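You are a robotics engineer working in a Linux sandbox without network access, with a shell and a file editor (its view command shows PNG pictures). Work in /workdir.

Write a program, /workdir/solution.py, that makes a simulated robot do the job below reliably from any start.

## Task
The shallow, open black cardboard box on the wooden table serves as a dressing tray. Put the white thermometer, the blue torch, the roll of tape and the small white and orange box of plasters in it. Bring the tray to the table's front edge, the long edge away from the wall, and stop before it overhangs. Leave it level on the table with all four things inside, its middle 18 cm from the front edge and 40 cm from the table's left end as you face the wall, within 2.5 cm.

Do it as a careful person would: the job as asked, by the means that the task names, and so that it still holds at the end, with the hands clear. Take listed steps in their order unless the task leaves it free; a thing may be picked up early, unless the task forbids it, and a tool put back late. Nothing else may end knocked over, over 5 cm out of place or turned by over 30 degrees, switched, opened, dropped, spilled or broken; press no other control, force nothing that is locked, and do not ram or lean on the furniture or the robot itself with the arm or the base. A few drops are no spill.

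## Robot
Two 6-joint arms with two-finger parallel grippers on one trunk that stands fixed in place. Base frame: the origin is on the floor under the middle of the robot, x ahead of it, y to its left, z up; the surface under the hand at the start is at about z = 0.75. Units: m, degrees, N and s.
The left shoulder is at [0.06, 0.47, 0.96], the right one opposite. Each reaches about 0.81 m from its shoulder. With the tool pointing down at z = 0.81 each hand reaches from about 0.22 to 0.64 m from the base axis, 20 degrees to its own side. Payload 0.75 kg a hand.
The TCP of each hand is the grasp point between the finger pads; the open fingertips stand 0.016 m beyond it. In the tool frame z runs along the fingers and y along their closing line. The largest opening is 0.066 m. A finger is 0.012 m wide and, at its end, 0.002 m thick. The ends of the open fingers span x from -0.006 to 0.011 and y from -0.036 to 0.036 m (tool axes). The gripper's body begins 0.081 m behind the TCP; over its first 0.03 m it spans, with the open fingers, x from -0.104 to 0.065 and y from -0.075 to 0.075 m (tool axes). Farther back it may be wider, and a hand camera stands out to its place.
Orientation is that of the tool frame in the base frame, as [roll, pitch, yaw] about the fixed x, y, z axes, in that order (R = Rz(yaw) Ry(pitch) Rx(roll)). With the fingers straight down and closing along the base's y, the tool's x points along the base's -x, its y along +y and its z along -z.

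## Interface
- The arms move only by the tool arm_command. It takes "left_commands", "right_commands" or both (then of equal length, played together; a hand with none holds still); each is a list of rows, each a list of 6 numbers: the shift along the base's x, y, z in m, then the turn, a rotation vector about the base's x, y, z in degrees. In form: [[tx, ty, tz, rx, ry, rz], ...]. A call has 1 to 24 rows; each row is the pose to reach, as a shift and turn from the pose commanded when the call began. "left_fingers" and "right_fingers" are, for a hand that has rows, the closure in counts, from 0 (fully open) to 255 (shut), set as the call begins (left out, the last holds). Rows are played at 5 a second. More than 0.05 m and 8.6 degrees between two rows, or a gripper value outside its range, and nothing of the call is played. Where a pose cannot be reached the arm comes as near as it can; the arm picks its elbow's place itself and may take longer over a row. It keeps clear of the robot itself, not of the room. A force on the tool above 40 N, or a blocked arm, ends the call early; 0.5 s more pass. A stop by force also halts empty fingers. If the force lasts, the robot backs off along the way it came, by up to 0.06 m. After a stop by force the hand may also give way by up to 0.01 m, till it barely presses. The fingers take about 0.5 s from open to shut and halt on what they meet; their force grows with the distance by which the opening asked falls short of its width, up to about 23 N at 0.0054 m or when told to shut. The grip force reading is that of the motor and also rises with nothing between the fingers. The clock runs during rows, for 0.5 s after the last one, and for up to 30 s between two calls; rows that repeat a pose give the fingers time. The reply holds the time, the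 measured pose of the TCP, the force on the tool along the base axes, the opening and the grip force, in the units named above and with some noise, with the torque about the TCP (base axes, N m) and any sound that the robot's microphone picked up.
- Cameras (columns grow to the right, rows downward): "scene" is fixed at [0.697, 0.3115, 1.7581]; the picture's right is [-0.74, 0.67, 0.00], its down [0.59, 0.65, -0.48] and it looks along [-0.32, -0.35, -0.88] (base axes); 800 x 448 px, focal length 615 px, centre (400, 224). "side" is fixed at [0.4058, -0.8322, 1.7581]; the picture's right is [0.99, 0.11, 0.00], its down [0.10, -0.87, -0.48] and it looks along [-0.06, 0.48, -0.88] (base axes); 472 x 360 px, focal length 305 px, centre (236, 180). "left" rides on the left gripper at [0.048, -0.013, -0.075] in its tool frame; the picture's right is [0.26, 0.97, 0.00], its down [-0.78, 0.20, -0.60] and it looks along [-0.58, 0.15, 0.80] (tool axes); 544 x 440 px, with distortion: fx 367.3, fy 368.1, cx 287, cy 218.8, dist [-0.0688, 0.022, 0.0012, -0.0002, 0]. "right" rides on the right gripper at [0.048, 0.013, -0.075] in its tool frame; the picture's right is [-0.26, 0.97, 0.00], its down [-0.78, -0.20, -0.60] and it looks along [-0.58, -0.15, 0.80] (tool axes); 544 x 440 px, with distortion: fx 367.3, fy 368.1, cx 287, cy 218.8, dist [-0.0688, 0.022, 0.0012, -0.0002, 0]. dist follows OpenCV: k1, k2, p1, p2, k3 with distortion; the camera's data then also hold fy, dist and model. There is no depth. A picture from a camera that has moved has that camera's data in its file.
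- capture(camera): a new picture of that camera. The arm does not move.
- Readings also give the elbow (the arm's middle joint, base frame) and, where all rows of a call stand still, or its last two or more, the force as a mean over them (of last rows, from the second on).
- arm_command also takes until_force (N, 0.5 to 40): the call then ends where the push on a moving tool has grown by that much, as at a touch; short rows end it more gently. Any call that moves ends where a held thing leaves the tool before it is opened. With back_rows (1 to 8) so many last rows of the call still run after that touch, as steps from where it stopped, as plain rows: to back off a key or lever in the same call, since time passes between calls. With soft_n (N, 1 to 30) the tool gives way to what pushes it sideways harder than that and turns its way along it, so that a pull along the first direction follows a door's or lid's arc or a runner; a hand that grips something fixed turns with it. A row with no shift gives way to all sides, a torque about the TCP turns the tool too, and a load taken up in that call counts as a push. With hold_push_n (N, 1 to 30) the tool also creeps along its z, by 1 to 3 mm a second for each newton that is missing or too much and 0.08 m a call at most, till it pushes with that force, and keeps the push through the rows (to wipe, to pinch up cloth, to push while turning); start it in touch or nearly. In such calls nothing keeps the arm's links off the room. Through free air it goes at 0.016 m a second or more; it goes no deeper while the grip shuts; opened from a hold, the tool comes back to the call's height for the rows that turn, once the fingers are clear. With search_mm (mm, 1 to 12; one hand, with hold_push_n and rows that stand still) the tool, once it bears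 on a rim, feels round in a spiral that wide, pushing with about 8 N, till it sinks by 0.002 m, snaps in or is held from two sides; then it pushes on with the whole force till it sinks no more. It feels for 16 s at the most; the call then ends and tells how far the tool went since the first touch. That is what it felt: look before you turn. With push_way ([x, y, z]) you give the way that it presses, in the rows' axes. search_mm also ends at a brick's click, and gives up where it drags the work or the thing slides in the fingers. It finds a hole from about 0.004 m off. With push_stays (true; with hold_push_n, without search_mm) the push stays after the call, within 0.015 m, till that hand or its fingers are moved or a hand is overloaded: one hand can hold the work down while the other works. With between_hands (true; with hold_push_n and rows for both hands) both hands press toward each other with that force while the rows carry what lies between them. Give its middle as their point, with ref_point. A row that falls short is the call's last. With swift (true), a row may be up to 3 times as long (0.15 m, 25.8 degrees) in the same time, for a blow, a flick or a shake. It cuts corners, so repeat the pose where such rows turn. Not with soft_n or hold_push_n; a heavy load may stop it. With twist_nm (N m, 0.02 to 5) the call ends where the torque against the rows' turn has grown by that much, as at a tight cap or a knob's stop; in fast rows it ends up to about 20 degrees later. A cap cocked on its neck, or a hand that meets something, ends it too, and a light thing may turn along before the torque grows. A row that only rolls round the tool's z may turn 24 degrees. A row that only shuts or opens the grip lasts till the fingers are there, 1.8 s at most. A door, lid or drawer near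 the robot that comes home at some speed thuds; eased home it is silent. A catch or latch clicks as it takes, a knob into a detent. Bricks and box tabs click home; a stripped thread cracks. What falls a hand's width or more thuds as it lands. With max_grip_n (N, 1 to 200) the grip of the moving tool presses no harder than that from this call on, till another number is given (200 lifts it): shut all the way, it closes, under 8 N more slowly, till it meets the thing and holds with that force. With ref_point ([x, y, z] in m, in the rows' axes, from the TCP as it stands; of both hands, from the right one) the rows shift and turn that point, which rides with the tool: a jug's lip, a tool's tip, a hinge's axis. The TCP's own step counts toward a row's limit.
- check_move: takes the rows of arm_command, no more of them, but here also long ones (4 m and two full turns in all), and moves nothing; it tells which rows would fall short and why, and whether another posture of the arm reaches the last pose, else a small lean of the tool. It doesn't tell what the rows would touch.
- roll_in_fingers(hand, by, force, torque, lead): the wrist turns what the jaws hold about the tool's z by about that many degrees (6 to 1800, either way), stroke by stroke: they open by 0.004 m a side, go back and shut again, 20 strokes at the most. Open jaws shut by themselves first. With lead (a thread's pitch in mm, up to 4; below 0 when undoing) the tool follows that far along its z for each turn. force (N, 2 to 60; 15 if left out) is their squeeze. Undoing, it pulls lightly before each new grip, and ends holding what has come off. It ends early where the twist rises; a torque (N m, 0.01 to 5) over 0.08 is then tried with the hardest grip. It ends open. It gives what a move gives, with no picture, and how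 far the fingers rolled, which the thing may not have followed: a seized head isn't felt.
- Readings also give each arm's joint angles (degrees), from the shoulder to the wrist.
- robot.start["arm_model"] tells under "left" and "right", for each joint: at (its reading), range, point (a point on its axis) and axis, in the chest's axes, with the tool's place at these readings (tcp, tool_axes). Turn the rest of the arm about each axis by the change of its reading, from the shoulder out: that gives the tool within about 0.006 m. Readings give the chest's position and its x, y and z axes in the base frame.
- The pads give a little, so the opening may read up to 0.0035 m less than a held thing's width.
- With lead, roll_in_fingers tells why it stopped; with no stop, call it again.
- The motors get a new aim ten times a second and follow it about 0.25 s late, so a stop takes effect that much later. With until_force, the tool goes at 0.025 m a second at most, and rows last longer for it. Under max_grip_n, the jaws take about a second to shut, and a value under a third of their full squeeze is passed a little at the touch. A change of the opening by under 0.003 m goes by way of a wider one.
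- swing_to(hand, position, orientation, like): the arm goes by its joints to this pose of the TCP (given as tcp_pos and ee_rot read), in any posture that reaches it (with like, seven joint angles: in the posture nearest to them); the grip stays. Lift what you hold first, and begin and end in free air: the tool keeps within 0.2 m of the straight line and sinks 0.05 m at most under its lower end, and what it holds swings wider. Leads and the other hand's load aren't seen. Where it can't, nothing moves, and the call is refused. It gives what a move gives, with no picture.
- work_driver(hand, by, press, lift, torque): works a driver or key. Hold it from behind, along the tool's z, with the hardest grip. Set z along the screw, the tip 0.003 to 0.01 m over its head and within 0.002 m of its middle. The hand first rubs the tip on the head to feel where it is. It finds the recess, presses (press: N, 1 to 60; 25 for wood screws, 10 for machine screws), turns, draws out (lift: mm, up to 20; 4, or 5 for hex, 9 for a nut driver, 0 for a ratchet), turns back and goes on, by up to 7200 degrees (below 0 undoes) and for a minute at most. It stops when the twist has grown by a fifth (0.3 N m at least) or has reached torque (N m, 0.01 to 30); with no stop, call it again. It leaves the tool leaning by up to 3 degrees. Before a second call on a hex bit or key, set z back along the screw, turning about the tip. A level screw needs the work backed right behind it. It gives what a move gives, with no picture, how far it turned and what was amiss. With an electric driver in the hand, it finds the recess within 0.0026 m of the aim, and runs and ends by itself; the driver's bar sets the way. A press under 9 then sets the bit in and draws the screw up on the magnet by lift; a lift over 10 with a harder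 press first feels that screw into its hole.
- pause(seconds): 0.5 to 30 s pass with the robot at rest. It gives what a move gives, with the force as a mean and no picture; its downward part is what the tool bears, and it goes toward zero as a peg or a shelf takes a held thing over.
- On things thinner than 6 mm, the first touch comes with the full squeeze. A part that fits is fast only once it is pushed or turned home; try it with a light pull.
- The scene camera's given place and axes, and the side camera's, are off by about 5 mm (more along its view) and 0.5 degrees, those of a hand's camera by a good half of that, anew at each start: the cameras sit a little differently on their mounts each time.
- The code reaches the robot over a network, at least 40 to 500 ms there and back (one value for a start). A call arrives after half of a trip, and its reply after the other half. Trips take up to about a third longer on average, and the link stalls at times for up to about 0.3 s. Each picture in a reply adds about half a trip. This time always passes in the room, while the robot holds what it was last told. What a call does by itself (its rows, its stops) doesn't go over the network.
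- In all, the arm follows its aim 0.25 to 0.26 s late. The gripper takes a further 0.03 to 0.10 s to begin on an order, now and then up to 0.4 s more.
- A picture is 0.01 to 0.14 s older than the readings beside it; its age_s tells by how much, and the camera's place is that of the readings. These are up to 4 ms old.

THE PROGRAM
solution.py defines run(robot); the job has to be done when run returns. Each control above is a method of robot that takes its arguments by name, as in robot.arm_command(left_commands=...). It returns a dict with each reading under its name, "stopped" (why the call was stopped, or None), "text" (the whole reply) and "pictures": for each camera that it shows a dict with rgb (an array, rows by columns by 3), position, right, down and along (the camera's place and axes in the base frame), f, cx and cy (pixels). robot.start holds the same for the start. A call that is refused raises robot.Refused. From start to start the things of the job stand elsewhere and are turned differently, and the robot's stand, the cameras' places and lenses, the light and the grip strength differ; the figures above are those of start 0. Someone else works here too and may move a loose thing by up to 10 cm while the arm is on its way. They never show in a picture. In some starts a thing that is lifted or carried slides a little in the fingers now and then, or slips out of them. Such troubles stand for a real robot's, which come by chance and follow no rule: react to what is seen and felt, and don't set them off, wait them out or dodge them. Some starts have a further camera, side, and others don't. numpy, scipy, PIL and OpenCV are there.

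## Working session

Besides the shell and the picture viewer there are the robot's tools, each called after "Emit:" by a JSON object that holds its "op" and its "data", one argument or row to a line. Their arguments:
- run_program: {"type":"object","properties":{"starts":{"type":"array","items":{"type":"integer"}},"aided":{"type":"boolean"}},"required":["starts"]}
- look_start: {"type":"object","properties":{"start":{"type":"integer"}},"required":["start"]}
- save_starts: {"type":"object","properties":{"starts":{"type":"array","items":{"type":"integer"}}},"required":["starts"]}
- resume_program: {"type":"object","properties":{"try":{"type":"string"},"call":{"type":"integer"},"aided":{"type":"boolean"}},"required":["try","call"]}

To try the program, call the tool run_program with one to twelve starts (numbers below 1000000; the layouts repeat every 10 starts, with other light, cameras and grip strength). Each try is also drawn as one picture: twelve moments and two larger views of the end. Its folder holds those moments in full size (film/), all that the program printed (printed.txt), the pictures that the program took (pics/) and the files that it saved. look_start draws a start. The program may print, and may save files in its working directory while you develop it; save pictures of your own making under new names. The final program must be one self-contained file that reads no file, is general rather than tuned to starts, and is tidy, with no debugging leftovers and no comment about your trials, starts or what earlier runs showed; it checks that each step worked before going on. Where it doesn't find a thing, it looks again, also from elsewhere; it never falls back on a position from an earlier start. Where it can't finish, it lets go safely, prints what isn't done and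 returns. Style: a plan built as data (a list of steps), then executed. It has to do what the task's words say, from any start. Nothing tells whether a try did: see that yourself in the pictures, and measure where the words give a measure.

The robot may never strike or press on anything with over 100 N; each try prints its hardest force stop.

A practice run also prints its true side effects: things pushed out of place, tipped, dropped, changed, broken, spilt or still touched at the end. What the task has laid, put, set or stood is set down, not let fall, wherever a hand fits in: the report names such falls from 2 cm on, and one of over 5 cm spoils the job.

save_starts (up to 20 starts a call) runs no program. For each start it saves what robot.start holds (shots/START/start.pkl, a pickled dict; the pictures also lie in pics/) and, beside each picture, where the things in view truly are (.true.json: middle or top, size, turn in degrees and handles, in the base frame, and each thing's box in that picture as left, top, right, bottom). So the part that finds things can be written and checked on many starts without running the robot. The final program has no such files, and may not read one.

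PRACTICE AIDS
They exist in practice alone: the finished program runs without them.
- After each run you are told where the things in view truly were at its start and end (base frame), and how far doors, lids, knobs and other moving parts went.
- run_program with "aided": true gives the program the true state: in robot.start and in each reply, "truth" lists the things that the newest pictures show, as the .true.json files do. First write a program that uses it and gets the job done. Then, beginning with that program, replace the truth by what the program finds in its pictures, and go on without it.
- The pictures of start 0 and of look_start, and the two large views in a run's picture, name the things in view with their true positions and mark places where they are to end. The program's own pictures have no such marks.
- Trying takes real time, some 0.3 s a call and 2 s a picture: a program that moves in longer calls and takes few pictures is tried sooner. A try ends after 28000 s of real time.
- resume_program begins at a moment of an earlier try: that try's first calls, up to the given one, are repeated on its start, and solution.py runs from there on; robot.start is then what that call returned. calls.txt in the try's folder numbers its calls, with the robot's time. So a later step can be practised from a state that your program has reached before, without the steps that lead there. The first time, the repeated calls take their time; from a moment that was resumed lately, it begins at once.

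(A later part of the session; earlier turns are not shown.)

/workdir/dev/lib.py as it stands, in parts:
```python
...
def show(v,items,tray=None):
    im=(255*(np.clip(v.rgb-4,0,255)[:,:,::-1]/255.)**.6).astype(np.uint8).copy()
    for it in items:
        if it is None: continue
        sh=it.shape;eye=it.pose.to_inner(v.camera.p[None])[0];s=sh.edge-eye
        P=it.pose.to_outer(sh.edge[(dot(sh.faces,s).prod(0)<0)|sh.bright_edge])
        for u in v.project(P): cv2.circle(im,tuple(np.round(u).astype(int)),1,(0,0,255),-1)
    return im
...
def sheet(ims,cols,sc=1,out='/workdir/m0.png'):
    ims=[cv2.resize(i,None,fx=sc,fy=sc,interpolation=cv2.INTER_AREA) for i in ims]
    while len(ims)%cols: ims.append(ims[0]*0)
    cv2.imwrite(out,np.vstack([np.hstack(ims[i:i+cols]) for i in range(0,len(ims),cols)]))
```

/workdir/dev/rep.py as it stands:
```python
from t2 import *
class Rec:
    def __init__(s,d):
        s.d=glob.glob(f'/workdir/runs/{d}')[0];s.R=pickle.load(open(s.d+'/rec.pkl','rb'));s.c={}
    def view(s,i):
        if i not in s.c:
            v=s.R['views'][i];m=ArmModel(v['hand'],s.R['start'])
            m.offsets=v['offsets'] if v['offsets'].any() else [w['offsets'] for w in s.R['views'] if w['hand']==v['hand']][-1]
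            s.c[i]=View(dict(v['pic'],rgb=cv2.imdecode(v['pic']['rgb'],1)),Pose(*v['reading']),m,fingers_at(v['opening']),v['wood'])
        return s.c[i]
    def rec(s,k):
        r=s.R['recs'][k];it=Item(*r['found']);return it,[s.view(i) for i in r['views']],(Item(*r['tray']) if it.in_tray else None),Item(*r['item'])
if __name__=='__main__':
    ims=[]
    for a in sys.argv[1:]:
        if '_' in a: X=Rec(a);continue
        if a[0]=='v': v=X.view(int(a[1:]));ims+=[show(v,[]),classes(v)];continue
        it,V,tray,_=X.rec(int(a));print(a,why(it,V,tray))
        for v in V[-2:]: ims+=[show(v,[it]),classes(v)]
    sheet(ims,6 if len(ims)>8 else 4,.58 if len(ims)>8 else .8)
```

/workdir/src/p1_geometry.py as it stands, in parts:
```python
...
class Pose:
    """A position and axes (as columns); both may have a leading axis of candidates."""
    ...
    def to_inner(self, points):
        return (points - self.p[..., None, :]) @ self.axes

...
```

```bash
cd /workdir; grep -v ' mv ' runs/009_start6/log.txt | cut -c1-150 | sed -n '1,200p' | grep -v fingers | awk 'NR>28' | head -90
```

```text
 131.2 #95    lower left 2.0 err [ 1.1 -0.6  2. ] 0.4 F [-5.  2.  4.]
 137.6 #98 > check_landing thermometer left
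 140.1 #101    rec9 [19] therm/lyin*(526,118,-113) -> therm/lyin*(520,124,-112) 0.82 true(521,120,759,-112,t0)
 140.1 #101    plan left tray_zone c0.9 al-9 h8 pit4 gap13/7 torch/lyin(549,79,75) tilt11 lift5
 140.1 #101 > aim torch
 149.7 #105    rec10 [20, 21] tray/leve(532,69,90) -> tray/leve(532,68,90) 0.91 true(532,69,792,-90,t0)
 149.7 #105    rec11 [20] torch/lyin(397,335,-49) -> torch/lyin(396,334,-49) 0.81 true(398,334,767,-49,t2)
 155.7 #110    rec12 [22] torch/lyin(396,334,-49) -> torch/lyin(396,334,-49) 0.72 true(398,334,767,-49,t2)
 155.7 #110 > take torch
 164.7 #119    lower left 0.2 err [ 0.9 -1.6  0.2] 0.4 F [ 2. -1.  4.]
 169.6 #122 > set_down torch
 180.6 #126    rec13 [23] tray/leve(532,69,90) -> tray/leve(532,68,90) 0.85 true(532,69,792,-90,t0)
 180.6 #126    held expected [540.   84.3 897.3] 75 true(542,85,897,74,t12)
 195.4 #140    lower left -0.3 err [ 0.1 -0.1 -0.3] 0.3 F [-25.  22.   2.]
 201.1 #143 > check_landing torch left
 203.8 #146      search 1 torch/lyin*(560,129,-100) 0.50
 203.8 #146    rec14 [24] torch/lyin*(549,79,75) -> torch/lyin*(560,129,-100) 0.50 true(549,79,771,73,t3)
 203.8 #146    plan left tray_zone c1.0 al0 h9 pit20 gap11/6 tape/lyin(529,30,-66) tilt4 lift4
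 203.8 #146 > aim tape
 209.6 #149    rec15 [25, 26] tray/leve(532,69,90) -> tray/leve(532,70,90) 0.85 true(532,69,792,-90,t0)
 209.6 #149    rec16 [25] tape/lyin(341,-55,13) -> tape/lyin(341,-51,11) 0.73 true(342,-53,762,-62,t0)
 216.2 #155    rec17 [27] tape/lyin(341,-51,11) -> tape/lyin(343,-53,11) 0.86 true(342,-53,762,-62,t0)
 216.2 #155 > take tape
 222.0 #161    lower left 1.1 err [-0.1 -0.9  1.1] 0.2 F [-0.  2.  4.]
 226.8 #164 > set_down tape
 231.1 #166    rec18 [28] tray/leve(532,69,90) -> tray/leve(532,68,90) 0.86 true(532,69,792,-90,t0)
 231.1 #166    held expected [523.5  34.5 911.8] -66 true(524,35,912,-138,t5)
 247.5 #181    lower left 24.7 err [ 2.2 -3.1 24.5] 1.3 F [-8.  6. 11.]
 247.5 #181 TROUBLE put the tape in the tray the tape met something on its way down
 247.5 #181 > let_go
 273.2 #199    lower left 8.7 err [ 1.2 -2.9  8.7] 0.9 F [-8. 18. 18.]
 280.0 #202    plan left tray_zone c0.3 al-8 h79 pit-3 gap14/13 plast/stan(497,147,-112) tilt0 lift1
 280.0 #202 > aim plasters
 285.3 #206    rec19 [29, 30] tray/leve(532,69,90) -> tray/leve(532,68,90) 0.83 true(532,69,792,-90,t0)
 285.3 #206    rec20 [29] plast/stan(389,101,143) -> plast/stan(389,101,143) 0.77 true(390,101,802,-37,t0)
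 289.4 #210    rec21 [31] plast/stan(389,101,143) -> plast/stan(389,101,143) 0.68 true(390,101,802,-37,t0)
 289.4 #210 > take plasters
 297.3 #218    lower left 0.2 err [0.7 0.8 0.2] 0.2 F [ 0. -0.  4.]
 302.2 #221 > set_down plasters
 306.8 #223    rec22 [32] tray/leve(532,69,90) -> tray/leve(532,67,90) 0.90 true(532,69,792,-90,t0)
 306.8 #223    held expected [496.7 149.3 950.3] -112 true(499,149,943,68,t7)
 322.4 #237    lower left 12.7 err [ 4.   2.4 12.4] 1.0 F [-4.  7. 13.]
 327.3 #240 > check_landing plasters left
 330.0 #243      search 1 plast/on e*(522,206,68) 0.65
 330.0 #243    rec23 [33] plast/stan*(503,149,-111) -> plast/on e*(522,206,-112) 0.65 true(502,151,806,68,t0)
 330.0 #243    plan left tray_zone c1.1 al0 h10 pit21 gap11/6 tape/lyin(543,30,-38) tilt4 lift5
 330.0 #243 > aim tape
 335.7 #246    rec24 [34, 35] tray/leve(532,69,90) -> tray/leve(533,69,90) 0.88 true(532,68,792,-90,t0)
 335.7 #246    rec25 [34] tape/lyin(343,-55,11) -> tape/lyin(342,-53,11) 0.84 true(343,-54,762,-59,t0)
 342.5 #252    rec26 [36] tape/lyin(342,-53,11) -> tape/lyin(344,-55,11) 0.86 true(343,-54,762,-59,t0)
 342.5 #252 > take tape
 349.1 #259    lower left -0.1 err [ 0.4 -0.  -0.1] 0.5 F [-0. -0.  3.]
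 354.0 #262 > set_down tape
 357.0 #264    rec27 [37] tray/leve(532,69,90) -> tray/leve(533,67,90) 0.82 true(532,68,792,-90,t0)
 357.0 #264    held expected [536.2  29.8 917. ] -38 true(539,30,917,-117,t2)
 372.8 #279    lower left 22.8 err [ 2.4 -3.2 22.7] 1.4 F [-17.  15.  17.]
 372.8 #279 TROUBLE put the tape in the tray the tape met something on its way down
 372.8 #279 > let_go
 394.9 #296    lower left 1.5 err [-0.   0.4  1.5] 0.2 F [-9. 18.  9.]
 401.8 #299    plan left tray_zone c0.9 al0 h13 pit22 gap12/7 tape/lyin(535,31,-37) tilt2 lift3
 401.8 #299 > aim tape
 407.6 #303    rec28 [38, 39] tray/leve(532,69,90) -> tray/leve(533,69,90) 0.90 true(532,68,792,-90,t0)
 407.6 #303    rec29 [38] tape/lyin(343,-54,11) -> tape/lyin(343,-52,13) 0.84 true(344,-53,762,-72,t0)
 413.6 #308    rec30 [40] tape/lyin(343,-52,13) -> tape/lyin(345,-53,13) 0.86 true(344,-53,762,-72,t0)
 413.6 #308 > take tape
 419.2 #314    lower left -0.7 err [ 0.6  1.3 -0.7] 0.3 F [ 1. -1.  5.]
 424.1 #317 > set_down tape
 427.2 #319    rec31 [41] tray/leve(532,69,90) -> tray/leve(533,67,90) 0.84 true(532,68,792,-90,t0)
 427.2 #319    held expected [530.6  30.5 915.4] -37 true(533,30,916,-132,t3)
 443.3 #333    lower left 25.5 err [ 4.4 -3.8 25.4] 1.9 F [-17.  14.  20.]
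 443.3 #333 TROUBLE put the tape in the tray the tape met something on its way down
 443.3 #333 > let_go
 464.6 #349    lower left 0.7 err [1.2 0.5 0.7] 0.5 F [-3.  7.  4.]
 471.4 #352    plan left tray_zone c1.0 al0 h12 pit-21 gap12/7 tape/lyin(538,36,-37) tilt7 lift2
 471.4 #352 > aim tape
 481.7 #357    rec32 [42, 43] tray/leve(532,69,90) -> tray/leve(532,67,90) 0.81 true(532,68,792,-90,t0)
 481.7 #357    rec33 [42] tape/lyin(345,-52,13) -> tape/lyin(347,-52,14) 0.78 true(348,-52,762,-82,t0)
 487.6 #362    rec34 [44] tape/lyin(347,-52,14) -> tape/lyin(347,-53,15) 0.82 true(348,-52,762,-82,t0)
 487.6 #362 > take tape
 494.1 #369    lower left -1.1 err [-0.3  1.6 -1.1] 0.3 F [-3.  5.  4.]
 499.1 #372 > set_down tape
 512.4 #376    rec35 [45] tray/leve(532,69,90) -> tray/leve(533,67,90) 0.85 true(532,68,792,-90,t0)
 512.4 #376    held expected [531.9  38.9 893. ] -37 true(536,39,893,-133,t8)
 524.8 #388    lower left 22.0 err [ 2.7 -1.4 21.5] 1.3 F [ 5. -5. 13.]
 530.9 #391 > check_landing tape left
 535.0 #394      search 1 tape/lyin*(551,37,-3) 0.53
 535.0 #394    rec36 [46] tape/lyin*(541,34,-38) -> tape/lyin*(551,37,-38) 0.53 true(545,34,766,-135,t0)
 535.0 #394 > measure_tray
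 544.9 #401    rec37 [47, 48, 49, 50] tray/leve(532,69,90) -> tray/leve(532,68,90) 0.87 true(532,68,792,-90,t0)
 544.9 #401    tray miss 159 goal [373.3  53.  750. ]
```

```bash
cd /workdir; grep -v ' mv ' runs/009_start8/log.txt | cut -c1-150 | head -40; echo; grep -v ' mv ' runs/008_start0/log.txt | cut -c1-150 | head -36
```

```text
   0.0 #0 > survey
  20.1 #15      search 10 therm/lyin(289,-331,86) 0.90
  20.1 #15      search 10 torch/lyin(266,347,128) 0.78
  20.1 #15      search 10 tape/on e(375,-289,84) 0.68
  20.1 #15      search 10 plast/stan(349,-120,88) 0.93
  20.1 #15    plan right tray_zone c1.8 al-16 h0 pit-18 gap11/5 therm/lyin(481,44,89) tilt10 lift11
  20.1 #15 > aim thermometer
  43.7 #20    rec0 [10, 11] tray/leve(483,99,90) -> tray/leve(481,100,91) 0.89 true(485,90,792,-90,t0)
  43.7 #20    rec1 [10] therm/lyin(287,-332,86) -> therm/lyin(287,-337,85) 0.90 true(287,-335,755,85,t0)
  46.8 #21    fingers r 42 -> 42.2 N 0.0
  52.3 #25    rec2 [12] therm/lyin(287,-337,85) -> therm/lyin(287,-337,85) 0.00 true(356,-401,755,71,t0)
  56.8 #27    plan right tray_zone c2.0 al-15 h0 pit25 gap15/8 therm/lyin(491,48,-127) tilt3 lift13
  56.8 #27 > aim thermometer
  59.6 #28    fingers r 66 -> 66.0 N 0.1
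  61.4 #31    rec3 [13, 14] tray/leve(483,99,90) -> tray/leve(481,101,91) 0.89 true(485,90,792,-90,t0)
  61.4 #31      search 1 therm/lyin(357,-408,-102) 0.14
  61.4 #31    rec4 [13] therm/lyin(287,-337,85) -> therm/lyin(357,-408,-102) 0.14 true(356,-401,755,71,t0)
  61.4 #31 > find thermometer
  75.9 #38    rec5 [15, 16, 17, 18] tray/leve(483,99,90) -> tray/leve(485,100,91) 0.81 true(485,90,792,-90,t0)
  75.9 #38      search 4 therm/lyin(360,-400,71) 0.35
  75.9 #38      search 4 therm/lyin*(636,2,107) 0.00
  88.1 #45    rec6 [19, 20, 21, 22] tray/leve(483,99,90) -> tray/leve(484,100,90) 0.87 true(485,90,792,-90,t0)
  88.1 #45      search 8 therm/lyin(360,-400,70) 0.35
  88.1 #45      search 8 therm/lyin*(636,171,-99) 0.00
 112.8 #60    rec7 [29, 30, 31, 32] tray/leve(483,99,90) -> tray/leve(484,99,90) 0.90 true(485,90,792,-90,t0)
 112.8 #60      search 18 therm/lyin(357,-402,71) 0.78
 112.8 #60      search 18 therm/lyin*(638,174,-99) 0.00
 112.8 #60    plan right tray_zone c2.4 al-15 h0 pit-18 gap10/3 therm/lyin(481,31,1) tilt8 lift6
 112.8 #60 > aim thermometer
 129.5 #65    rec8 [33, 34] tray/leve(483,99,90) -> tray/leve(482,100,90) 0.89 true(485,90,792,-90,t0)
 129.5 #65    rec9 [33] therm/lyin(357,-402,71) -> therm/lyin(357,-402,71) 0.90 true(356,-401,755,71,t0)
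 132.8 #66    fingers r 39 -> 38.9 N 0.0
 139.4 #71    rec10 [35] therm/lyin(357,-402,71) -> therm/lyin(357,-405,70) 0.88 true(356,-401,755,71,t0)
 139.4 #71 > take thermometer
 146.7 #76    lower left 6.5 err [-0.1 -1.   6.5] 0.4 F [ 2. -4.  8.]
 148.5 #77    fingers r 0 -> 18.3 N 25.9
 152.4 #79 > set_down thermometer
 166.0 #83    rec11 [36] tray/leve(483,99,90) -> tray/leve(482,100,90) 0.81 true(485,90,792,-90,t0)
 166.0 #83    held expected [478.6  25.9 880.6] 1 true(481,23,884,1,t8)
 182.7 #95    lower left 0.7 err [-0.5  0.2  0.7] 0.3 F [ 6. 11.  2.]

   0.0 #0 > survey
  18.6 #15      search 10 therm/lyin(371,-184,178) 0.86
  18.6 #15      search 10 torch/lyin(280,116,-117) 0.74
  18.6 #15      search 10 tape/lyin(386,-93,-0) 0.91
  18.6 #15      search 10 plast/stan(287,-11,16) 0.41
  18.6 #15    plan right tray_zone c0.3 al-16 h0 pit9 gap13/8 therm/lyin(522,-57,-123) tilt6 lift0
  18.6 #15 > aim thermometer
  35.5 #19    rec0 [10, 11] tray/leve(523,2,90) -> tray/leve(521,1,90) 0.76 true(523,-1,792,-90 @36)
  35.5 #19    rec1 [10] therm/lyin(371,-183,178) -> therm/lyin(372,-185,178) 0.85 true(371,-186,755,177 @36)
  38.2 #20    fingers r 46 -> 46.0 N 0.0
  42.9 #24    rec2 [12] therm/lyin(372,-185,178) -> therm/lyin(374,-186,178) 0.00 true(371,-186,755,177 @43)
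  45.9 #25    plan right tray_zone c0.2 al-16 h0 pit-8 gap12/5 therm/lyin(519,-47,81) tilt1 lift0
  45.9 #25 > aim thermometer
  50.0 #27    fingers r 66 -> 65.8 N 0.0
  51.5 #30    rec3 [13, 14] tray/leve(523,2,90) -> tray/leve(522,1,90) 0.77 true(523,-1,792,-90 @52)
  51.5 #30    rec4 [13] therm/lyin(372,-185,178) -> therm/lyin(373,-185,178) 0.85 true(371,-186,755,177 @52)
  54.2 #31    fingers r 45 -> 44.8 N 0.1
  59.2 #35    rec5 [15] therm/lyin(373,-185,178) -> therm/lyin(373,-186,178) 0.00 true(371,-186,755,177 @59)
  62.2 #36    plan right tray_zone c0.3 al-21 h0 pit13 gap14/8 therm/lyin(519,-61,-129) tilt1 lift4
  62.2 #36 > aim thermometer
  66.0 #38    fingers r 66 -> 65.8 N 0.1
  67.6 #41    rec6 [16, 17] tray/leve(523,2,90) -> tray/leve(521,1,90) 0.77 true(523,-1,792,-90 @68)
  67.6 #41    rec7 [16] therm/lyin(373,-185,178) -> therm/lyin(373,-185,178) 0.85 true(371,-186,755,177 @68)
  70.4 #42    fingers r 48 -> 48.2 N 0.0
  75.6 #46    rec8 [18] therm/lyin(373,-185,178) -> therm/lyin(374,-186,177) 0.00 true(371,-186,755,177 @76)
  78.6 #47    plan right tray_zone c0.2 al-20 h0 pit-8 gap14/5 therm/lyin(513,-47,90) tilt0 lift1
  78.6 #47 > aim thermometer
  82.7 #49    fingers r 66 -> 65.9 N 0.1
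  84.2 #52    rec9 [19, 20] tray/leve(523,2,90) -> tray/leve(521,1,90) 0.76 true(523,-1,792,-90 @84)
  84.2 #52    rec10 [19] therm/lyin(373,-185,178) -> therm/lyin(373,-185,177) 0.85 true(371,-186,755,177 @84)
  86.9 #53    fingers r 48 -> 48.0 N 0.0
  90.9 #56    rec11 [21] therm/lyin(373,-185,177) -> therm/lyin(373,-186,177) 0.00 true(371,-186,755,177 @91)
  93.7 #57 TROUBLE put the thermometer in the tray the thermometer keeps getting away
  93.7 #57 > let_go
  94.9 #58    plan left tray_zone c0.2 al-18 h5 pit-9 gap15/8 torch/lyin(526,49,-87) tilt2 lift0
  94.9 #58 > aim torch
```

```bash
cd /workdir; for d in runs/009_start*; do echo $d; grep -E 'held expected|> set_down|lower left' $d/log.txt | awk '/set_down/{n=$NF} /held expected/{h=$0; getline; while($0 !~ /lower left|set_down/ && (getline>0)){}; sub(/.*held expected/,"",h); print "  ",substr(n,1,5), h, " | left", $5}' | cut -c1-120; done
```

```text
runs/009_start1
   therm  [464.2  20.9 882.1] 90 true(468,22,883,88,t6)  | left 0.2
   torch  [477.1 132.6 906.8] 43 true(478,130,905,41,t4)  | left 0.6
   tape  [508.6  72.1 916.1] 32 true(509,72,918,5,t2)  | left -1.3
   plast  [434.3  -9.2 950.1] 91 true(432,-9,951,90,t4)  | left 0.7
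runs/009_start2
   therm  [569.4 -80.2 894.3] 76 true(567,-76,895,76,t4)  | left 0.1
   tape  [596.8 -97.4 917. ] -18 true(595,-95,917,-150,t9)  | left -3.2
   plast  [540.3  41.5 953.2] 131 true(541,41,954,-49,t2)  | left -0.4
   torch  [317.6 -51.8 908.9] -144 true(318,-55,908,-144,t4)  | left -0.5
   torch  [567.6 -58.7 914.5] -138 true(566,-56,912,-138,t3)  | left -2.4
runs/009_start3
   therm  [511.1 -58.1 889. ] 89 true(511,-58,891,88,t0)  | left -0.1
   torch  [528.5  46.1 903.8] -65 true(535,38,902,-67,t5)  | left 0.4
   tape  [518.5  60.9 892.5] -76 true(523,52,895,-12,t5)  | left 0.5
   plast  [473.3  82.4 931.7] -116 true(478,71,933,-117,t2)  | left -0.2
   torch  [301.  -56.6 906.3] -97 true(306,-64,900,-97,t3)  | left 3.5
   torch  [525.5 -53.5 912.8] -90 true(525,-57,910,-91,t8)  | left -0.5
runs/009_start4
   therm  [519.  -64.3 883.7] -128 true(521,-54,901,-129,t4)  | left 2.4
   torch  [521.4  51.7 896.5] -82 true(519,54,889,-82,t2)  | left 7.2
   tape  [494.3 -55.9 886.5] -87 true(498,-40,912,25,t7)  | left -2.2
   plast  [497.4 -99.1 933.4] 166 true(490,-96,923,-15,t7)  | left 11.5
runs/009_start5
   therm  [480.    9.2 892. ] 90 true(479,14,890,90,t6)  | left 1.8
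   torch  [495.3 121.8 914.9] 44 true(493,119,913,45,t4)  | left 0.8
   tape  [526.3  26.9 906.7] 32 true(527,32,895,78,t11)  | left -0.2
   plast  [451.2 -19.4 948.8] 90 true(452,-14,946,-90,t2)  | left 2.7
runs/009_start6
   therm  [272.   36.3 885.9] 144 true(273,38,883,143,t2)  | left 3.5
   therm  [526.  114.8 900.6] -113 true(524,115,900,-113,t5)  | left 2.0
   torch  [540.   84.3 897.3] 75 true(542,85,897,74,t12)  | left -0.3
   tape  [523.5  34.5 911.8] -66 true(524,35,912,-138,t5)  | left 24.7
   plast  [496.7 149.3 950.3] -112 true(499,149,943,68,t7)  | left 12.7
   tape  [536.2  29.8 917. ] -38 true(539,30,917,-117,t2)  | left 22.8
   tape  [530.6  30.5 915.4] -37 true(533,30,916,-132,t3)  | left 25.5
   tape  [531.9  38.9 893. ] -37 true(536,39,893,-133,t8)  | left 22.0
runs/009_start7
   therm  [271.5 -13.2 884. ] 112 true(270,-11,885,111,t3)  | left 0.4
   therm  [528.3 148.3 906. ] 58 true(528,140,905,58,t5)  | left 0.3
   torch  [516.9  45.9 897.7] 138 true(519,38,893,139,t4)  | left 0.4
   tape  [278.2 145.  890.6] -66 true(279,147,893,72,t2)  | left 1.2
   tape  [517.6 188.  890.4] 118 true(519,179,891,-103,t2)  | left 1.8
   plast  [484.  174.8 950.4] -73 true(484,166,950,-73,t6)  | left 0.2
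runs/009_start8
   therm  [478.6  25.9 880.6] 1 true(481,23,884,1,t8)  | left 0.7
   torch  [487.4 145.3 903.6] 91 true(488,132,902,90,t2)  | left 1.2
   tape  [490.   30.7 894.4] -93 true(491,28,889,62,t11)  | left -1.0
runs/009_start9
   therm  [492.  -43.3 885.8] 92 true(493,-34,885,92,t8)  | left 1.0
   torch  [510.6  38.4 902.2] -71 true(514,39,899,-71,t7)  | left 0.5
   tape  [459.7 -80.6 906.8] 1 true(462,-72,901,104,t3)  | left 0.5
   plast  [523.4 -93.  935.5] -100 true(527,-85,933,-101,t3)  | left 3.1
```

```bash
cd /workdir; for d in runs/009_start*; do echo $d; grep -E 'rec[0-9]+ .*\*' $d/log.txt | cut -c14-140; done
```

```text
runs/009_start1
 rec10 [23] therm/lyin*(471,27,89) -> therm/lyin*(476,26,89) 0.87 true(474,27,759,88,t0)
  rec15 [28] torch/lyin*(470,133,42) -> torch/lyin*(469,134,42) 0.46 true(470,131,771,41,t3)
  rec20 [33] tape/lyin*(513,73,32) -> tape/lyin*(511,76,31) 0.72 true(513,73,766,6,t0)
  rec25 [38] plast/stan*(443,-4,91) -> plast/stan*(443,-4,90) 0.77 true(440,-4,806,90,t0)
runs/009_start2
 rec4 [24] therm/lyin*(572,-82,76) -> therm/lyin*(567,-78,75) 0.91 true(565,-79,759,75,t0)
  rec17 [37] tape/lyin*(602,-99,-18) -> tape/lyin*(601,-101,-18) 0.86 true(599,-98,766,-150,t0)
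  rec22 [42] plast/stan*(549,37,132) -> plast/stan*(551,37,132) 0.55 true(549,36,806,-49,t0)
  rec32 [52] torch/lyin*(570,-59,-137) -> torch/lyin*(526,-87,59) 0.62 true(553,-42,772,-129,t46)
runs/009_start3
 rec4 [14] therm/lyin*(508,-51,89) -> therm/lyin*(508,-50,90) 0.86 true(507,-51,759,89,t0)
  rec13 [23] tape/lyin*(519,63,-76) -> tape/lyin*(519,64,-78) 0.53 true(523,55,766,-13,t0)
  rec18 [28] plast/stan*(483,76,-116) -> plast/stan*(482,75,-116) 0.62 true(486,66,806,-117,t0)
  rec28 [38] torch/lyin*(532,-53,-90) -> torch/lyin*(530,-52,-89) 0.61 true(530,-56,771,-89,t3)
runs/009_start4
 rec4 [14] therm/lyin*(522,-60,-128) -> therm/lyin*(565,-24,-128) 0.81 true(519,-52,759,-129,t0)
  rec9 [19] torch/lyin*(530,48,-82) -> torch/lyin*(527,51,-81) 0.58 true(525,51,771,-81,t3)
  rec18 [28] plast/stan*(504,-93,166) -> plast/stan*(484,-105,129) 0.74 true(498,-94,816,-14,t12)
runs/009_start5
 rec4 [14] therm/lyin*(485,15,90) -> therm/lyin*(487,11,90) 0.64 true(483,17,759,91,t0)
 rec9 [19] torch/lyin*(491,125,44) -> torch/lyin*(493,125,45) 0.51 true(489,120,771,45,t2)
  rec14 [24] tape/on e*(530,30,32) -> tape/on e*(530,34,-23) 0.65 true(529,33,766,77,t0)
  rec19 [29] plast/stan*(457,-13,90) -> plast/stan*(460,-13,90) 0.88 true(458,-10,806,-90,t0)
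runs/009_start6
  rec9 [19] therm/lyin*(526,118,-113) -> therm/lyin*(520,124,-112) 0.82 true(521,120,759,-112,t0)
  rec14 [24] torch/lyin*(549,79,75) -> torch/lyin*(560,129,-100) 0.50 true(549,79,771,73,t3)
  rec23 [33] plast/stan*(503,149,-111) -> plast/on e*(522,206,-112) 0.65 true(502,151,806,68,t0)
  rec36 [46] tape/lyin*(541,34,-38) -> tape/lyin*(551,37,-38) 0.53 true(545,34,766,-135,t0)
runs/009_start7
  rec9 [19] therm/lyin*(539,154,56) -> therm/lyin*(533,151,55) 0.44 true(536,148,759,56,t0)
  rec14 [24] torch/lyin*(520,40,138) -> torch/lyin*(480,73,-36) 0.45 true(521,31,771,139,t3)
  rec24 [34] tape/lyin*(518,190,118) -> tape/lyin*(520,189,117) 0.64 true(519,181,766,-104,t0)
  rec29 [39] plast/stan*(484,174,-73) -> plast/on e*(488,163,-72) 0.66 true(483,165,806,-73,t0)
runs/009_start8
  rec12 [37] therm/lyin*(480,31,1) -> therm/lyin*(472,32,1) 0.58 true(482,28,759,1,t0)
  rec17 [42] torch/lyin*(485,145,90) -> torch/lyin*(482,143,90) 0.50 true(485,133,771,89,t3)
  rec22 [47] tape/on e*(494,30,-92) -> tape/on e*(494,28,-152) 0.64 true(489,27,777,64,t0)
runs/009_start9
 rec4 [14] therm/lyin*(492,-44,92) -> therm/lyin*(491,-41,92) 0.86 true(491,-35,759,91,t0)
  rec9 [19] torch/lyin*(516,34,-71) -> torch/lyin*(520,36,-69) 0.39 true(517,37,771,-71,t3)
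  rec14 [24] tape/on e*(460,-73,-0) -> tape/lyin*(459,-69,-3) 0.38 true(461,-65,766,105,t0)
  rec15 [24, 25] tape/on e*(460,-73,-0) -> tape/on e*(455,-65,-33) 0.34 true(461,-65,766,105,t0)
  rec20 [30] plast/stan*(528,-89,-100) -> plast/stan*(530,-88,-98) 0.79 true(530,-84,806,-100,t0)
```

```bash
cd /workdir/dev; cat t2.py; python3 rep.py 009_start4 4 18 009_start6 14 23 009_start7 14 29
```

```text
from t1 import *
def crops(V,it,k=4,tray=None,size=.085):
    c=[]
    for v in sorted(V,key=lambda v:-v.sees(it.pose.to_outer(it.shape.edge),tray).mean()/np.linalg.norm(it.middle-v.camera.p))[:k]:
        u=v.project(it.middle);d=np.linalg.norm(it.middle-v.camera.p);r=int(size*367/d)
        a=[cv2.resize(cv2.getRectSubPix(x,(2*r,2*r),tuple(map(float,np.clip(u,-500,1000)))),(200,200),interpolation=cv2.INTER_CUBIC) for x in (show(v,[it]),classes(v))]
        c.append(np.hstack(a))
    return (c+[c[0]*0]*k)[:k]
def why(it,V,tray=None):
    o='%s %s like %.2f outline %.2f/%d'%(it.name,it.rest,likeness(it,V,tray),*outline_match(it,V,tray))
    for colour,points,share in it.shape.probes:
        a,b=np.sum([v.evidence(colour,it.pose.to_outer(points),tray) for v in V],(0,2));o+=' %s %.2f/%.1f'%(colour,a/(b+1e-6),b/len(points))
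    return o
if __name__=='__main__':
  ims=[]
  for s,n,rest,d in [(69,'torch','lying',(0,0,0)),(65,'torch','lying',(0,0,0)),(69,'plasters','standing',(0,0,0)),(69,'plasters','on edge',(-29,-501,2)),(62,'thermometer','lying',(342,-298,-68)),(64,'plasters','lying',(330,-461,46))]:
    V,M=load(s);T=truth(s)
    I={n:Item(n,list(SHAPES[n])[0],T[n].copy()) for n in T}
    calibrate(V,[I['table'],I['tray']],(40,30,20,12,8,5,3))
    it=fit(Item(n,rest,T[n]+np.array(d)*[1e-3,1e-3,np.pi/180]),V)
    print(s,why(it,V),(it.place-T[n])*[1e3,1e3,57])
    ims+=crops(V,it)
  sheet(ims,4)
4 thermometer lying like 0.81 outline 0.81/63 white 0.99/1.0 blue 1.00/1.0 ground 0.81/1.0
18 plasters standing like 0.74 outline 0.74/42 solid 0.96/0.9 white 0.97/0.9 pink 0.11/0.9 ground 0.52/0.5
14 torch lying like 0.50 outline 0.50/23 blue 0.88/0.8 dark 1.00/0.3 ground 0.82/0.8
23 plasters on edge like 0.65 outline 0.65/36 solid 1.00/0.7 white 0.93/0.5 ground 0.80/0.6
14 torch lying like 0.45 outline 0.45/19 blue 0.85/0.8 dark 0.99/0.2 ground 0.73/0.7
29 plasters on edge like 0.66 outline 0.66/38 solid 0.79/0.9 white 0.78/1.0 ground 0.54/0.8
```

View /workdir/m0.png

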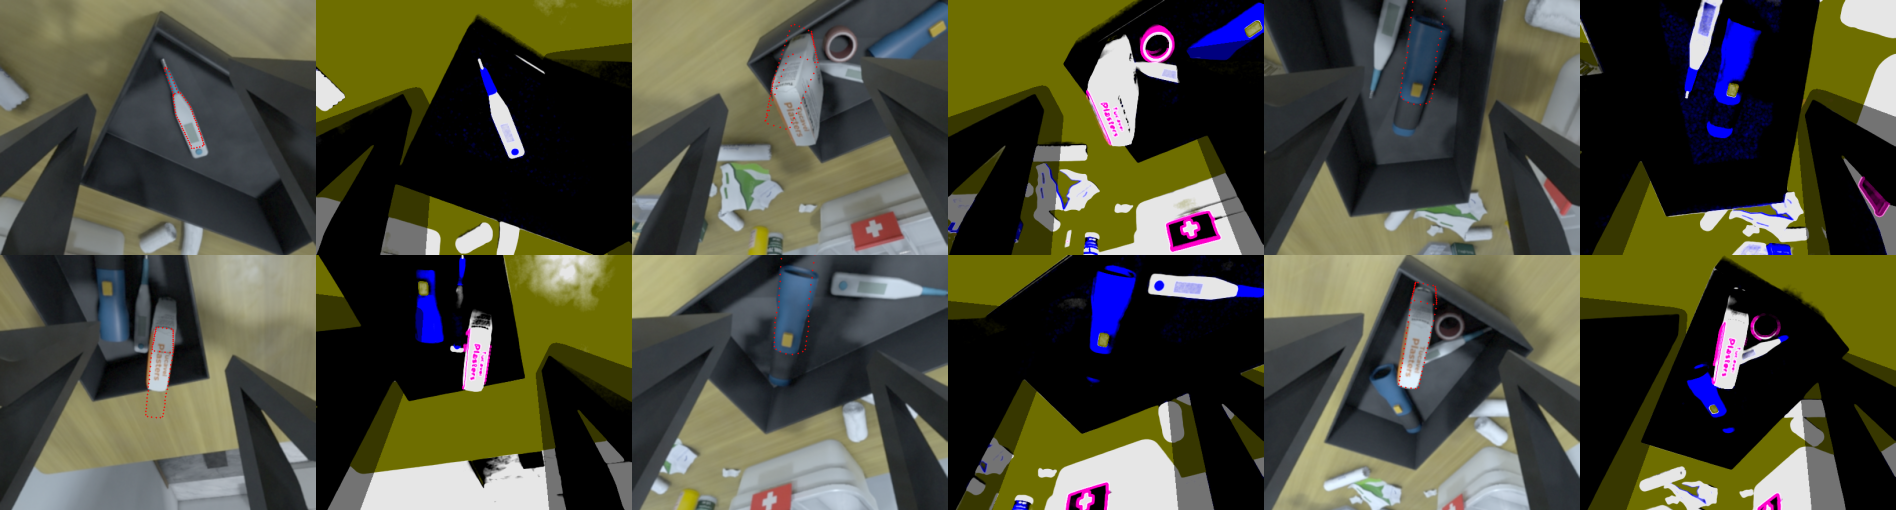

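```bash
cd /workdir; sed -n '1,75p' runs/009_start4/log.txt | cut -c1-150; cat > dev/q.py <<'E'
from rep import *
X=Rec('009_start4')
for i,v in enumerate(X.R['views']):
    p=v['pic'];r=Pose(*v['reading'])
    loc=r.to_inner(np.array(p['position'])[None])[0]
    print(i,v['hand'],loc*1e3,p.get('age_s'),[k for k in p if k not in('rgb',)] if i==0 else '')
print({h:np.r_[np.degrees(o[:6]),o[6:12]*1e3,np.degrees(o[12:])] for h,o in {v['hand']:v['offsets'] for v in X.R['views']}.items()})
E
cd dev; python3 q.py | head -60
```

```text
   0.0 #0 > survey
            mv l [ 340.  160. 1060.] err [ 0.3 -4.2 -4.9] 2.0 F [ 12. -14.   7.] w66.1 [ 49.  13.   0.  74.  -1.  95. 123.]
            mv r [ 340. -200. 1060.] err [  2.4   0.5 -10.9] 2.6 F [  0.   0. -10.] w66.3 [ 44.   8.   0.  83.  -1.  92. 119.]
            mv l [ 270.  170. 1100.] err [ 1.9  1.5 -2.5] 3.1 F [-0. -1. -8.] w66.1 [ 48.   9.   0.  73.  14. 110.  52.]
            mv r [ 270. -210. 1100.] err [0.9 2.3 2.7] 3.2 F [-0.  1. -9.] w66.3 [ 44.   4.   0.  79.  13. 110.  48.]
            mv l [ 270.  250. 1060.] err [-1.9  0.5 11.2] 1.9 F [  8. -10.   8.] w66.1 [ 46. -14.   0. 103.   1.  86.  10.]
            mv r [ 270. -290. 1060.] err [-2.9  0.3  9.6] 2.2 F [8. 9. 6.] w66.3 [ 40. -19.   0. 108.   2.  86.   4.]
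            mv l [ 330.  360. 1060.] err [-3.6  0.7  2. ] 1.6 F [-11.   3. -10.] w66.1 [ 24. -12.   0. 103.  -3.  91. -66.]
            mv r [ 330. -400. 1060.] err [-2.7 -2.6  1.6] 1.6 F [-11.  -2. -10.] w66.3 [ 16. -15.   0. 106.  -3.  91. -74.]
            mv l [ 440.  250. 1030.] err [-0.1  3.4 -1.8] 1.0 F [-15.  10.  -7.] w66.1 [  34.   14.    0.   78.   -9.   87. -100.]
            mv r [ 440. -290. 1030.] err [-1.8 -3.4 -1.2] 0.9 F [-13.  -8.  -5.] w66.3 [  29.   10.    0.   84.   -9.   84. -104.]
  15.0 #15      search 10 therm/lyin(369,-132,-11) 0.86
  15.0 #15      search 10 torch/lyin(479,213,59) 0.87
  15.0 #15      search 10 tape/lyin(489,-332,5) 0.89
  15.0 #15      search 10 plast/stan(291,-40,19) 0.83
  15.0 #15    plan right tray_zone c0.4 al-20 h0 pit13 gap11/5 therm/lyin(521,-62,-128) tilt2 lift5
  15.0 #15 > aim thermometer
            mv l [ 384.  300. 1080.] err [ 7.2 -2.8 -5.7] 1.8 F [13. -8.  4.] w66.1 [ 27.  -1.   0.  88.   1.  87. -44.]
            mv r [ 424. -147.  900.] err [-0.4 -2.9 -0.1] 0.5 F [-14. -13.  -1.] w66.3 [  42.   32.    0.   75.   -3.   76. -121.]
  30.7 #19    rec0 [10, 11] tray/leve(524,1,90) -> tray/leve(525,3,91) 0.90 true(520,6,792,-90,t0)
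  30.7 #19    rec1 [10] therm/lyin(369,-132,-11) -> therm/lyin(370,-134,-11) 0.85 true(365,-126,755,-11,t0)
  32.8 #20    fingers r 42 -> 42.2 N 0.1
            mv r [ 352. -131.  895.] err [  2.    1.  -13.6] 1.3 F [15. 14. -5.] w42.2 [  46.   32.    0.   80.    8.   79. -124.]
            mv r [ 352. -131.  793.] err [-2.5 -0.2 18.8] 1.8 F [4. 2. 5.] w42.2 [  46.   36.    0.   88.   10.   65. -128.]
            mv r [ 352. -131.  793.] err [-3.8 -1.8 -4.3] 0.6 F [-13. -12.   3.] w42.2 [  46.   39.    0.   87.   10.   64. -129.]
            mv r [ 352. -131.  793.] err [-0.   1.4 -0.6] 0.4 F [-14. -13.   3.] w42.2 [  46.   39.    0.   86.   10.   65. -128.]
  37.8 #25    rec2 [12] therm/lyin(370,-134,-11) -> therm/lyin(371,-135,-12) 0.00 true(365,-126,755,-11,t0)
  37.8 #25 > take thermometer
            mv r [ 352. -131.  785.] err [0.2 0.8 2.3] 0.4 F [-8. -8.  5.] w42.2 [  46.   40.    0.   86.   10.   65. -128.]
            mv r [ 352. -131.  779.] err [3.3 1.3 2. ] 0.9 F [3. 3. 6.] w42.2 [  45.   40.    0.   86.    9.   63. -128.]
            mv r [ 352. -131.  774.] err [ 0.7 -0.1 -0.3] 0.5 F [4. 5. 4.] w42.2 [  45.   41.    0.   86.   10.   62. -128.]
            mv r [ 352. -131.  770.] err [-0.4 -1.8 -0.7] 0.5 F [-5. -5.  4.] w42.2 [  45.   42.    0.   86.   10.   62. -128.]
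            mv r [ 352. -131.  768.] err [-0.7 -1.2  0.3] 0.3 F [-8. -9.  8.] w42.0 [  45.   42.    0.   86.   10.   62. -129.]
            mv r [ 352. -131.  766.] err [-0.6 -1.2  2.3] 0.3 F [-11. -12.  11.] w41.9 [  45.   42.    0.   86.   10.   62. -129.]
  44.0 #31    lower left 2.3 err [-0.6 -1.2  2.3] 0.3 F [-11. -12.  11.]
  45.5 #32    fingers r 0 -> 18.1 N 32.9
            mv r [ 353. -131.  898.] err [ -4.3  -0.3 -24. ] 2.2 F [ -1.  -1. -10.] w18.1 [  46.   32.    0.   81.    9.   78. -125.]
            mv r [ 353. -131.  898.] err [0.3 0.9 0. ] 0.4 F [ -1.  -0. -10.] w18.1 [  46.   30.    0.   80.    8.   80. -125.]
  49.0 #34 > set_down thermometer
            mv r [529. -51. 900.] err [ 1.4  0.9 -2.3] 0.7 F [-8. -7.  0.] w18.1 [42. 64.  0. 16. -0. 88. -9.]
  55.9 #37    rec3 [13] tray/leve(524,1,90) -> tray/leve(524,3,90) 0.89 true(520,6,792,-90,t0)
  55.9 #37    held expected [519.  -64.3 883.7] -128 true(521,-54,901,-129,t4)
            mv r [532. -48. 867.] err [-0.4 -0.8  6.5] 0.6 F [-2. -1.  4.] w18.1 [42. 62.  0. 26.  0. 80. -9.]
            mv r [532. -48. 867.] err [ 0.7  0.5 -0.3] 0.2 F [-8. -6.  2.] w18.1 [42. 64.  0. 23.  1. 81. -9.]
            mv r [532. -48. 863.] err [-1.6 -2.7 -4.2] 0.6 F [-3. -4.  4.] w18.1 [42. 62.  0. 27.  1. 79. -9.]
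            mv r [532. -48. 853.] err [ 0.6 -1.3 -3. ] 0.2 F [-21. -20.  -1.] w18.1 [42. 62.  0. 29.  0. 77. -9.]
            mv r [532. -48. 843.] err [0.8 0.2 2.9] 0.2 F [-24. -22.  -0.] w18.1 [42. 63.  0. 28.  0. 77. -9.]
            mv r [532. -48. 833.] err [1.3 1.5 5.2] 0.6 F [4. 4. 5.] w18.1 [42. 63.  0. 30.  0. 74. -9.]
            mv r [532. -48. 823.] err [-2.8  1.1 -4.6] 0.5 F [-20. -18.   1.] w18.1 [ 42.  63.   0.  33.   1.  72. -10.]
            mv r [532. -48. 813.] err [-1.  -0.2  1. ] 0.1 F [-9. -8.  4.] w18.1 [ 42.  64.   0.  33.   1.  71. -10.]
            mv r [532. -48. 804.] err [ 0.1 -0.9 -2.3] 0.4 F [-12. -10.   4.] w18.1 [ 42.  65.   0.  32.   1.  70. -10.]
            mv r [532. -48. 797.] err [2.7 1.  4.2] 0.7 F [8. 7. 5.] w18.1 [ 42.  65.   0.  33.   1.  69. -10.]
            mv r [532. -48. 791.] err [-0.7 -2.3 -2.4] 0.3 F [-21. -20.   2.] w18.1 [ 42.  65.   0.  35.   0.  68. -10.]
            mv r [532. -48. 786.] err [-1.   0.2  0.3] 0.1 F [-12. -11.   4.] w18.1 [ 42.  66.   0.  34.   1.  68. -10.]
            mv r [532. -48. 782.] err [-1.2  0.2 -1.8] 0.4 F [-26. -23.   3.] w18.1 [ 42.  67.   0.  34.   1.  68. -10.]
            mv r [532. -48. 778.] err [0.4 1.6 2.4] 0.4 F [ 0. -1.  5.] w18.1 [ 42.  67.   0.  34.   1.  67. -10.]
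  71.1 #51    lower left 2.4 err [0.4 1.6 2.4] 0.4 F [ 0. -1.  5.]
  72.6 #52    fingers r 30 -> 30.0 N 0.1
            mv r [529. -49. 900.] err [ -2.5  -2.3 -33.8] 3.1 F [12. 10. -5.] w30.0 [42. 66.  0. 19.  0. 86. -9.]
            mv r [529. -49. 900.] err [ 3.9  2.7 27.8] 2.6 F [-7. -7.  0.] w30.0 [42. 62.  0. 14.  0. 88. -8.]
  77.3 #54 > check_landing thermometer right
  78.8 #55    fingers r 66 -> 66.2 N 0.0
            mv r [ 481. -100.  900.] err [ 5.4  2.4 11.3] 1.9 F [22. 20.  1.] w66.2 [42. 51.  0. 38. -3. 91. -2.]
  80.0 #57      search 1 therm/lyin*(565,-24,-128) 0.81
  80.0 #57    rec4 [14] therm/lyin*(522,-60,-128) -> therm/lyin*(565,-24,-128) 0.81 true(519,-52,759,-129,t0)
  80.0 #57    plan left tray_zone c0.4 al-1 h6 pit-12 gap12/9 torch/lyin(529,50,-82) tilt3 lift1
  80.0 #57 > aim torch
            mv r [ 384. -300. 1080.] err [ 4.2  2.6 11.8] 0.9 F [14.  8.  6.] w66.2 [ 27.   0.   0.  84.   2.  92. -37.]
            mv l [508. 262. 907.] err [-7.8  1.3  0.2] 1.3 F [-17.   8.  -1.] w66.1 [  26.   29.    0.   78.   -1.   73. -100.]
  87.0 #61    rec5 [15, 16] tray/leve(524,1,90) -> tray/leve(524,0,90) 0.86 true(520,6,792,-90,t0)
  87.0 #61    rec6 [15] torch/lyin(480,212,59) -> torch/lyin(481,214,59) 0.83 true(478,215,767,59,t2)
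  89.0 #62    fingers l 54 -> 53.9 N 0.1
            mv l [478. 208. 895.] err [2.6 0.9 1.8] 0.5 F [-14.  12.  -2.] w53.9 [ 38.  32.   0.  77. -15.  72. -85.]
            mv l [478. 208. 821.] err [ 1.7 -1.1  5.8] 0.3 F [ 4. -3.  5.] w53.9 [ 38.  37.   0.  81. -16.  63. -82.]
            mv l [478. 208. 821.] err [ 0.2 -0.  -0.9] 0.3 F [-0.  0.  4.] w53.9 [ 38.  38.   0.  82. -16.  62. -82.]
0 left [ 47.5 -12.6 -74.9] 0.037 ['position', 'right', 'down', 'along', 'f', 'cx', 'cy', 'fy', 'dist', 'model', 'age_s']
1 right [ 47.3  13.2 -75.1] 0.047 
2 left [ 48.7 -12.4 -74.9] 0.042 
3 right [ 48.   11.9 -75.9] 0.042 
4 left [ 49.4 -12.8 -74.1] 0.049 
5 right [ 48.3  10.9 -74.5] 0.036 
6 left [ 49.2 -13.  -75.2] 0.052 
7 right [ 49.5  11.3 -74.9] 0.033 
8 left [ 48.2 -12.8 -74.8] 0.026 
9 right [ 50.   11.8 -74.5] 0.03 
10 right [ 49.2  13.1 -73.7] 0.029 
11 left [ 49.  -12.9 -75. ] 0.034 
12 right [ 49.4  13.  -74.8] 0.04 
13 left [ 49.  -13.  -74.7] 0.028 
14 right [ 50.4  11.7 -79.3] 0.032 
15 left [ 48.4 -12.6 -74.8] 0.022 
16 right [ 48.3  11.6 -74.6] 0.026 
17 left [ 48.  -13.7 -73.9] 0.022 
18 right [ 48.5  11.3 -74.6] 0.046 
19 left [ 48.2 -12.  -74.6] 0.03 
20 right [ 47.9  14.3 -74.6] 0.029 
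21 left [ 48.9 -13.3 -74.9] 0.037 
22 right [ 47.3  14.  -75. ] 0.047 
23 left [ 48.7 -13.3 -75.1] 0.051 
24 right [ 48.6  13.9 -75.2] 0.046 
25 left [ 48.7 -13.  -75. ] 0.027 
26 right [ 48.8  13.9 -74.7] 0.052 
27 left [ 48.7 -12.9 -75. ] 0.028 
28 right [ 47.4  12.2 -75.7] 0.033 
29 left [ 48.2 -13.6 -74.4] 0.044 
30 right [ 48.2  11.5 -74.9] 0.028 
31 right [ 46.9  11.6 -74.4] 0.024 
32 left [ 49.  -12.9 -74.8] 0.042 
33 left [ 48.8 -12.9 -75.3] 0.048 
34 left [ 48.7 -12.8 -75.3] 0.043 
35 right [ 48.5  11.5 -75. ] 0.047 
36 right [ 47.2  12.1 -74.6] 0.024 
37 left [ 48.7 -13.1 -74.8] 0.043 
{'left': array([ 1.5, -0.2,  0.1, -2.3,  1.1, -3.9,  2.4,  1.2,  0.9,  0.1, -2.8,  0.4, -0. ,  0. , -0.1]), 'right': array([-0.4,  0.2, -0.3,  2.4, -2. , -1.6, -2.4, -1.2,  3.3, -1. ,  2.2, -1. , -0.1, -0.1, -0. ])}
```

```bash
cd /workdir/dev; cat > q.py <<'E'
from rep import *
X=Rec('009_start4')
it,V,tray,exp=X.rec(4)
v=V[0];m=v.model;print(m.upper*1e3,m.fore*1e3,m.palm*1e3,m.shoulder*1e3)
T=X.R['views'][14]['T'];print(T)
print(v.camera.p*1e3,v.told.p*1e3,X.R['views'][14]['reading'][0]*1e3)
ims=[show(v,[tray,exp]),show(X.view(12),[X.rec(2)[0]]),show(X.view(13),[tray])]
sheet(ims,3)
E
python3 q.py; ls ../runs/009_start4/pics | head -40; sed -n 50,62p ../runs/009_start4/calls.txt | cut -c1-200
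```

```text
305.8468571033549 299.98898313104763 199.71286888931317 [  60. -470.  960.]
{'thermometer': (array([ 0.5, -0.1,  0.8]), -129.0, 80.0, 0), 'torch': (array([0.5, 0.2, 0.8]), 59.0, 80.0, 2), 'tape': (array([ 0.5, -0.3,  0.8]), 111.0, 80.0, 0), 'plasters': (array([ 0.3, -0. ,  0.8]), -163.0, 80.0, 0), 'tray': (array([0.5, 0. , 0.8]), -90.0, 80.0, 0)}
[ 440.1 -124.7  989.7] [ 442.  -119.2  987.7] [488.7 -95.8 908.7]
000_left.json
000_left.png
000_right.json
000_right.png
000_scene.json
000_scene.png
000_side.json
000_side.png
002_left.json
002_left.png
003_right.json
003_right.png
006_left.json
006_left.png
007_right.json
007_right.png
009_left.json
009_left.png
010_right.json
010_right.png
013_left.json
013_left.png
014_right.json
014_right.png
016_left.json
016_left.png
017_right.json
017_right.png
021_right.json
021_right.png
022_left.json
022_left.png
029_right.json
029_right.png
044_left.json
044_left.png
068_right.json
068_right.png
072_left.json
072_left.png
50 70.3 s arm_command
51 71.1 s arm_command
52 72.6 s arm_command
53 75.8 s arm_command
54 77.3 s arm_command
55 78.8 s arm_command
56 80.0 s arm_command
57 80.2 s capture
58 84.5 s arm_command
59 87.0 s arm_command
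60 87.1 s capture
61 87.4 s capture
62 89.0 s arm_command
```

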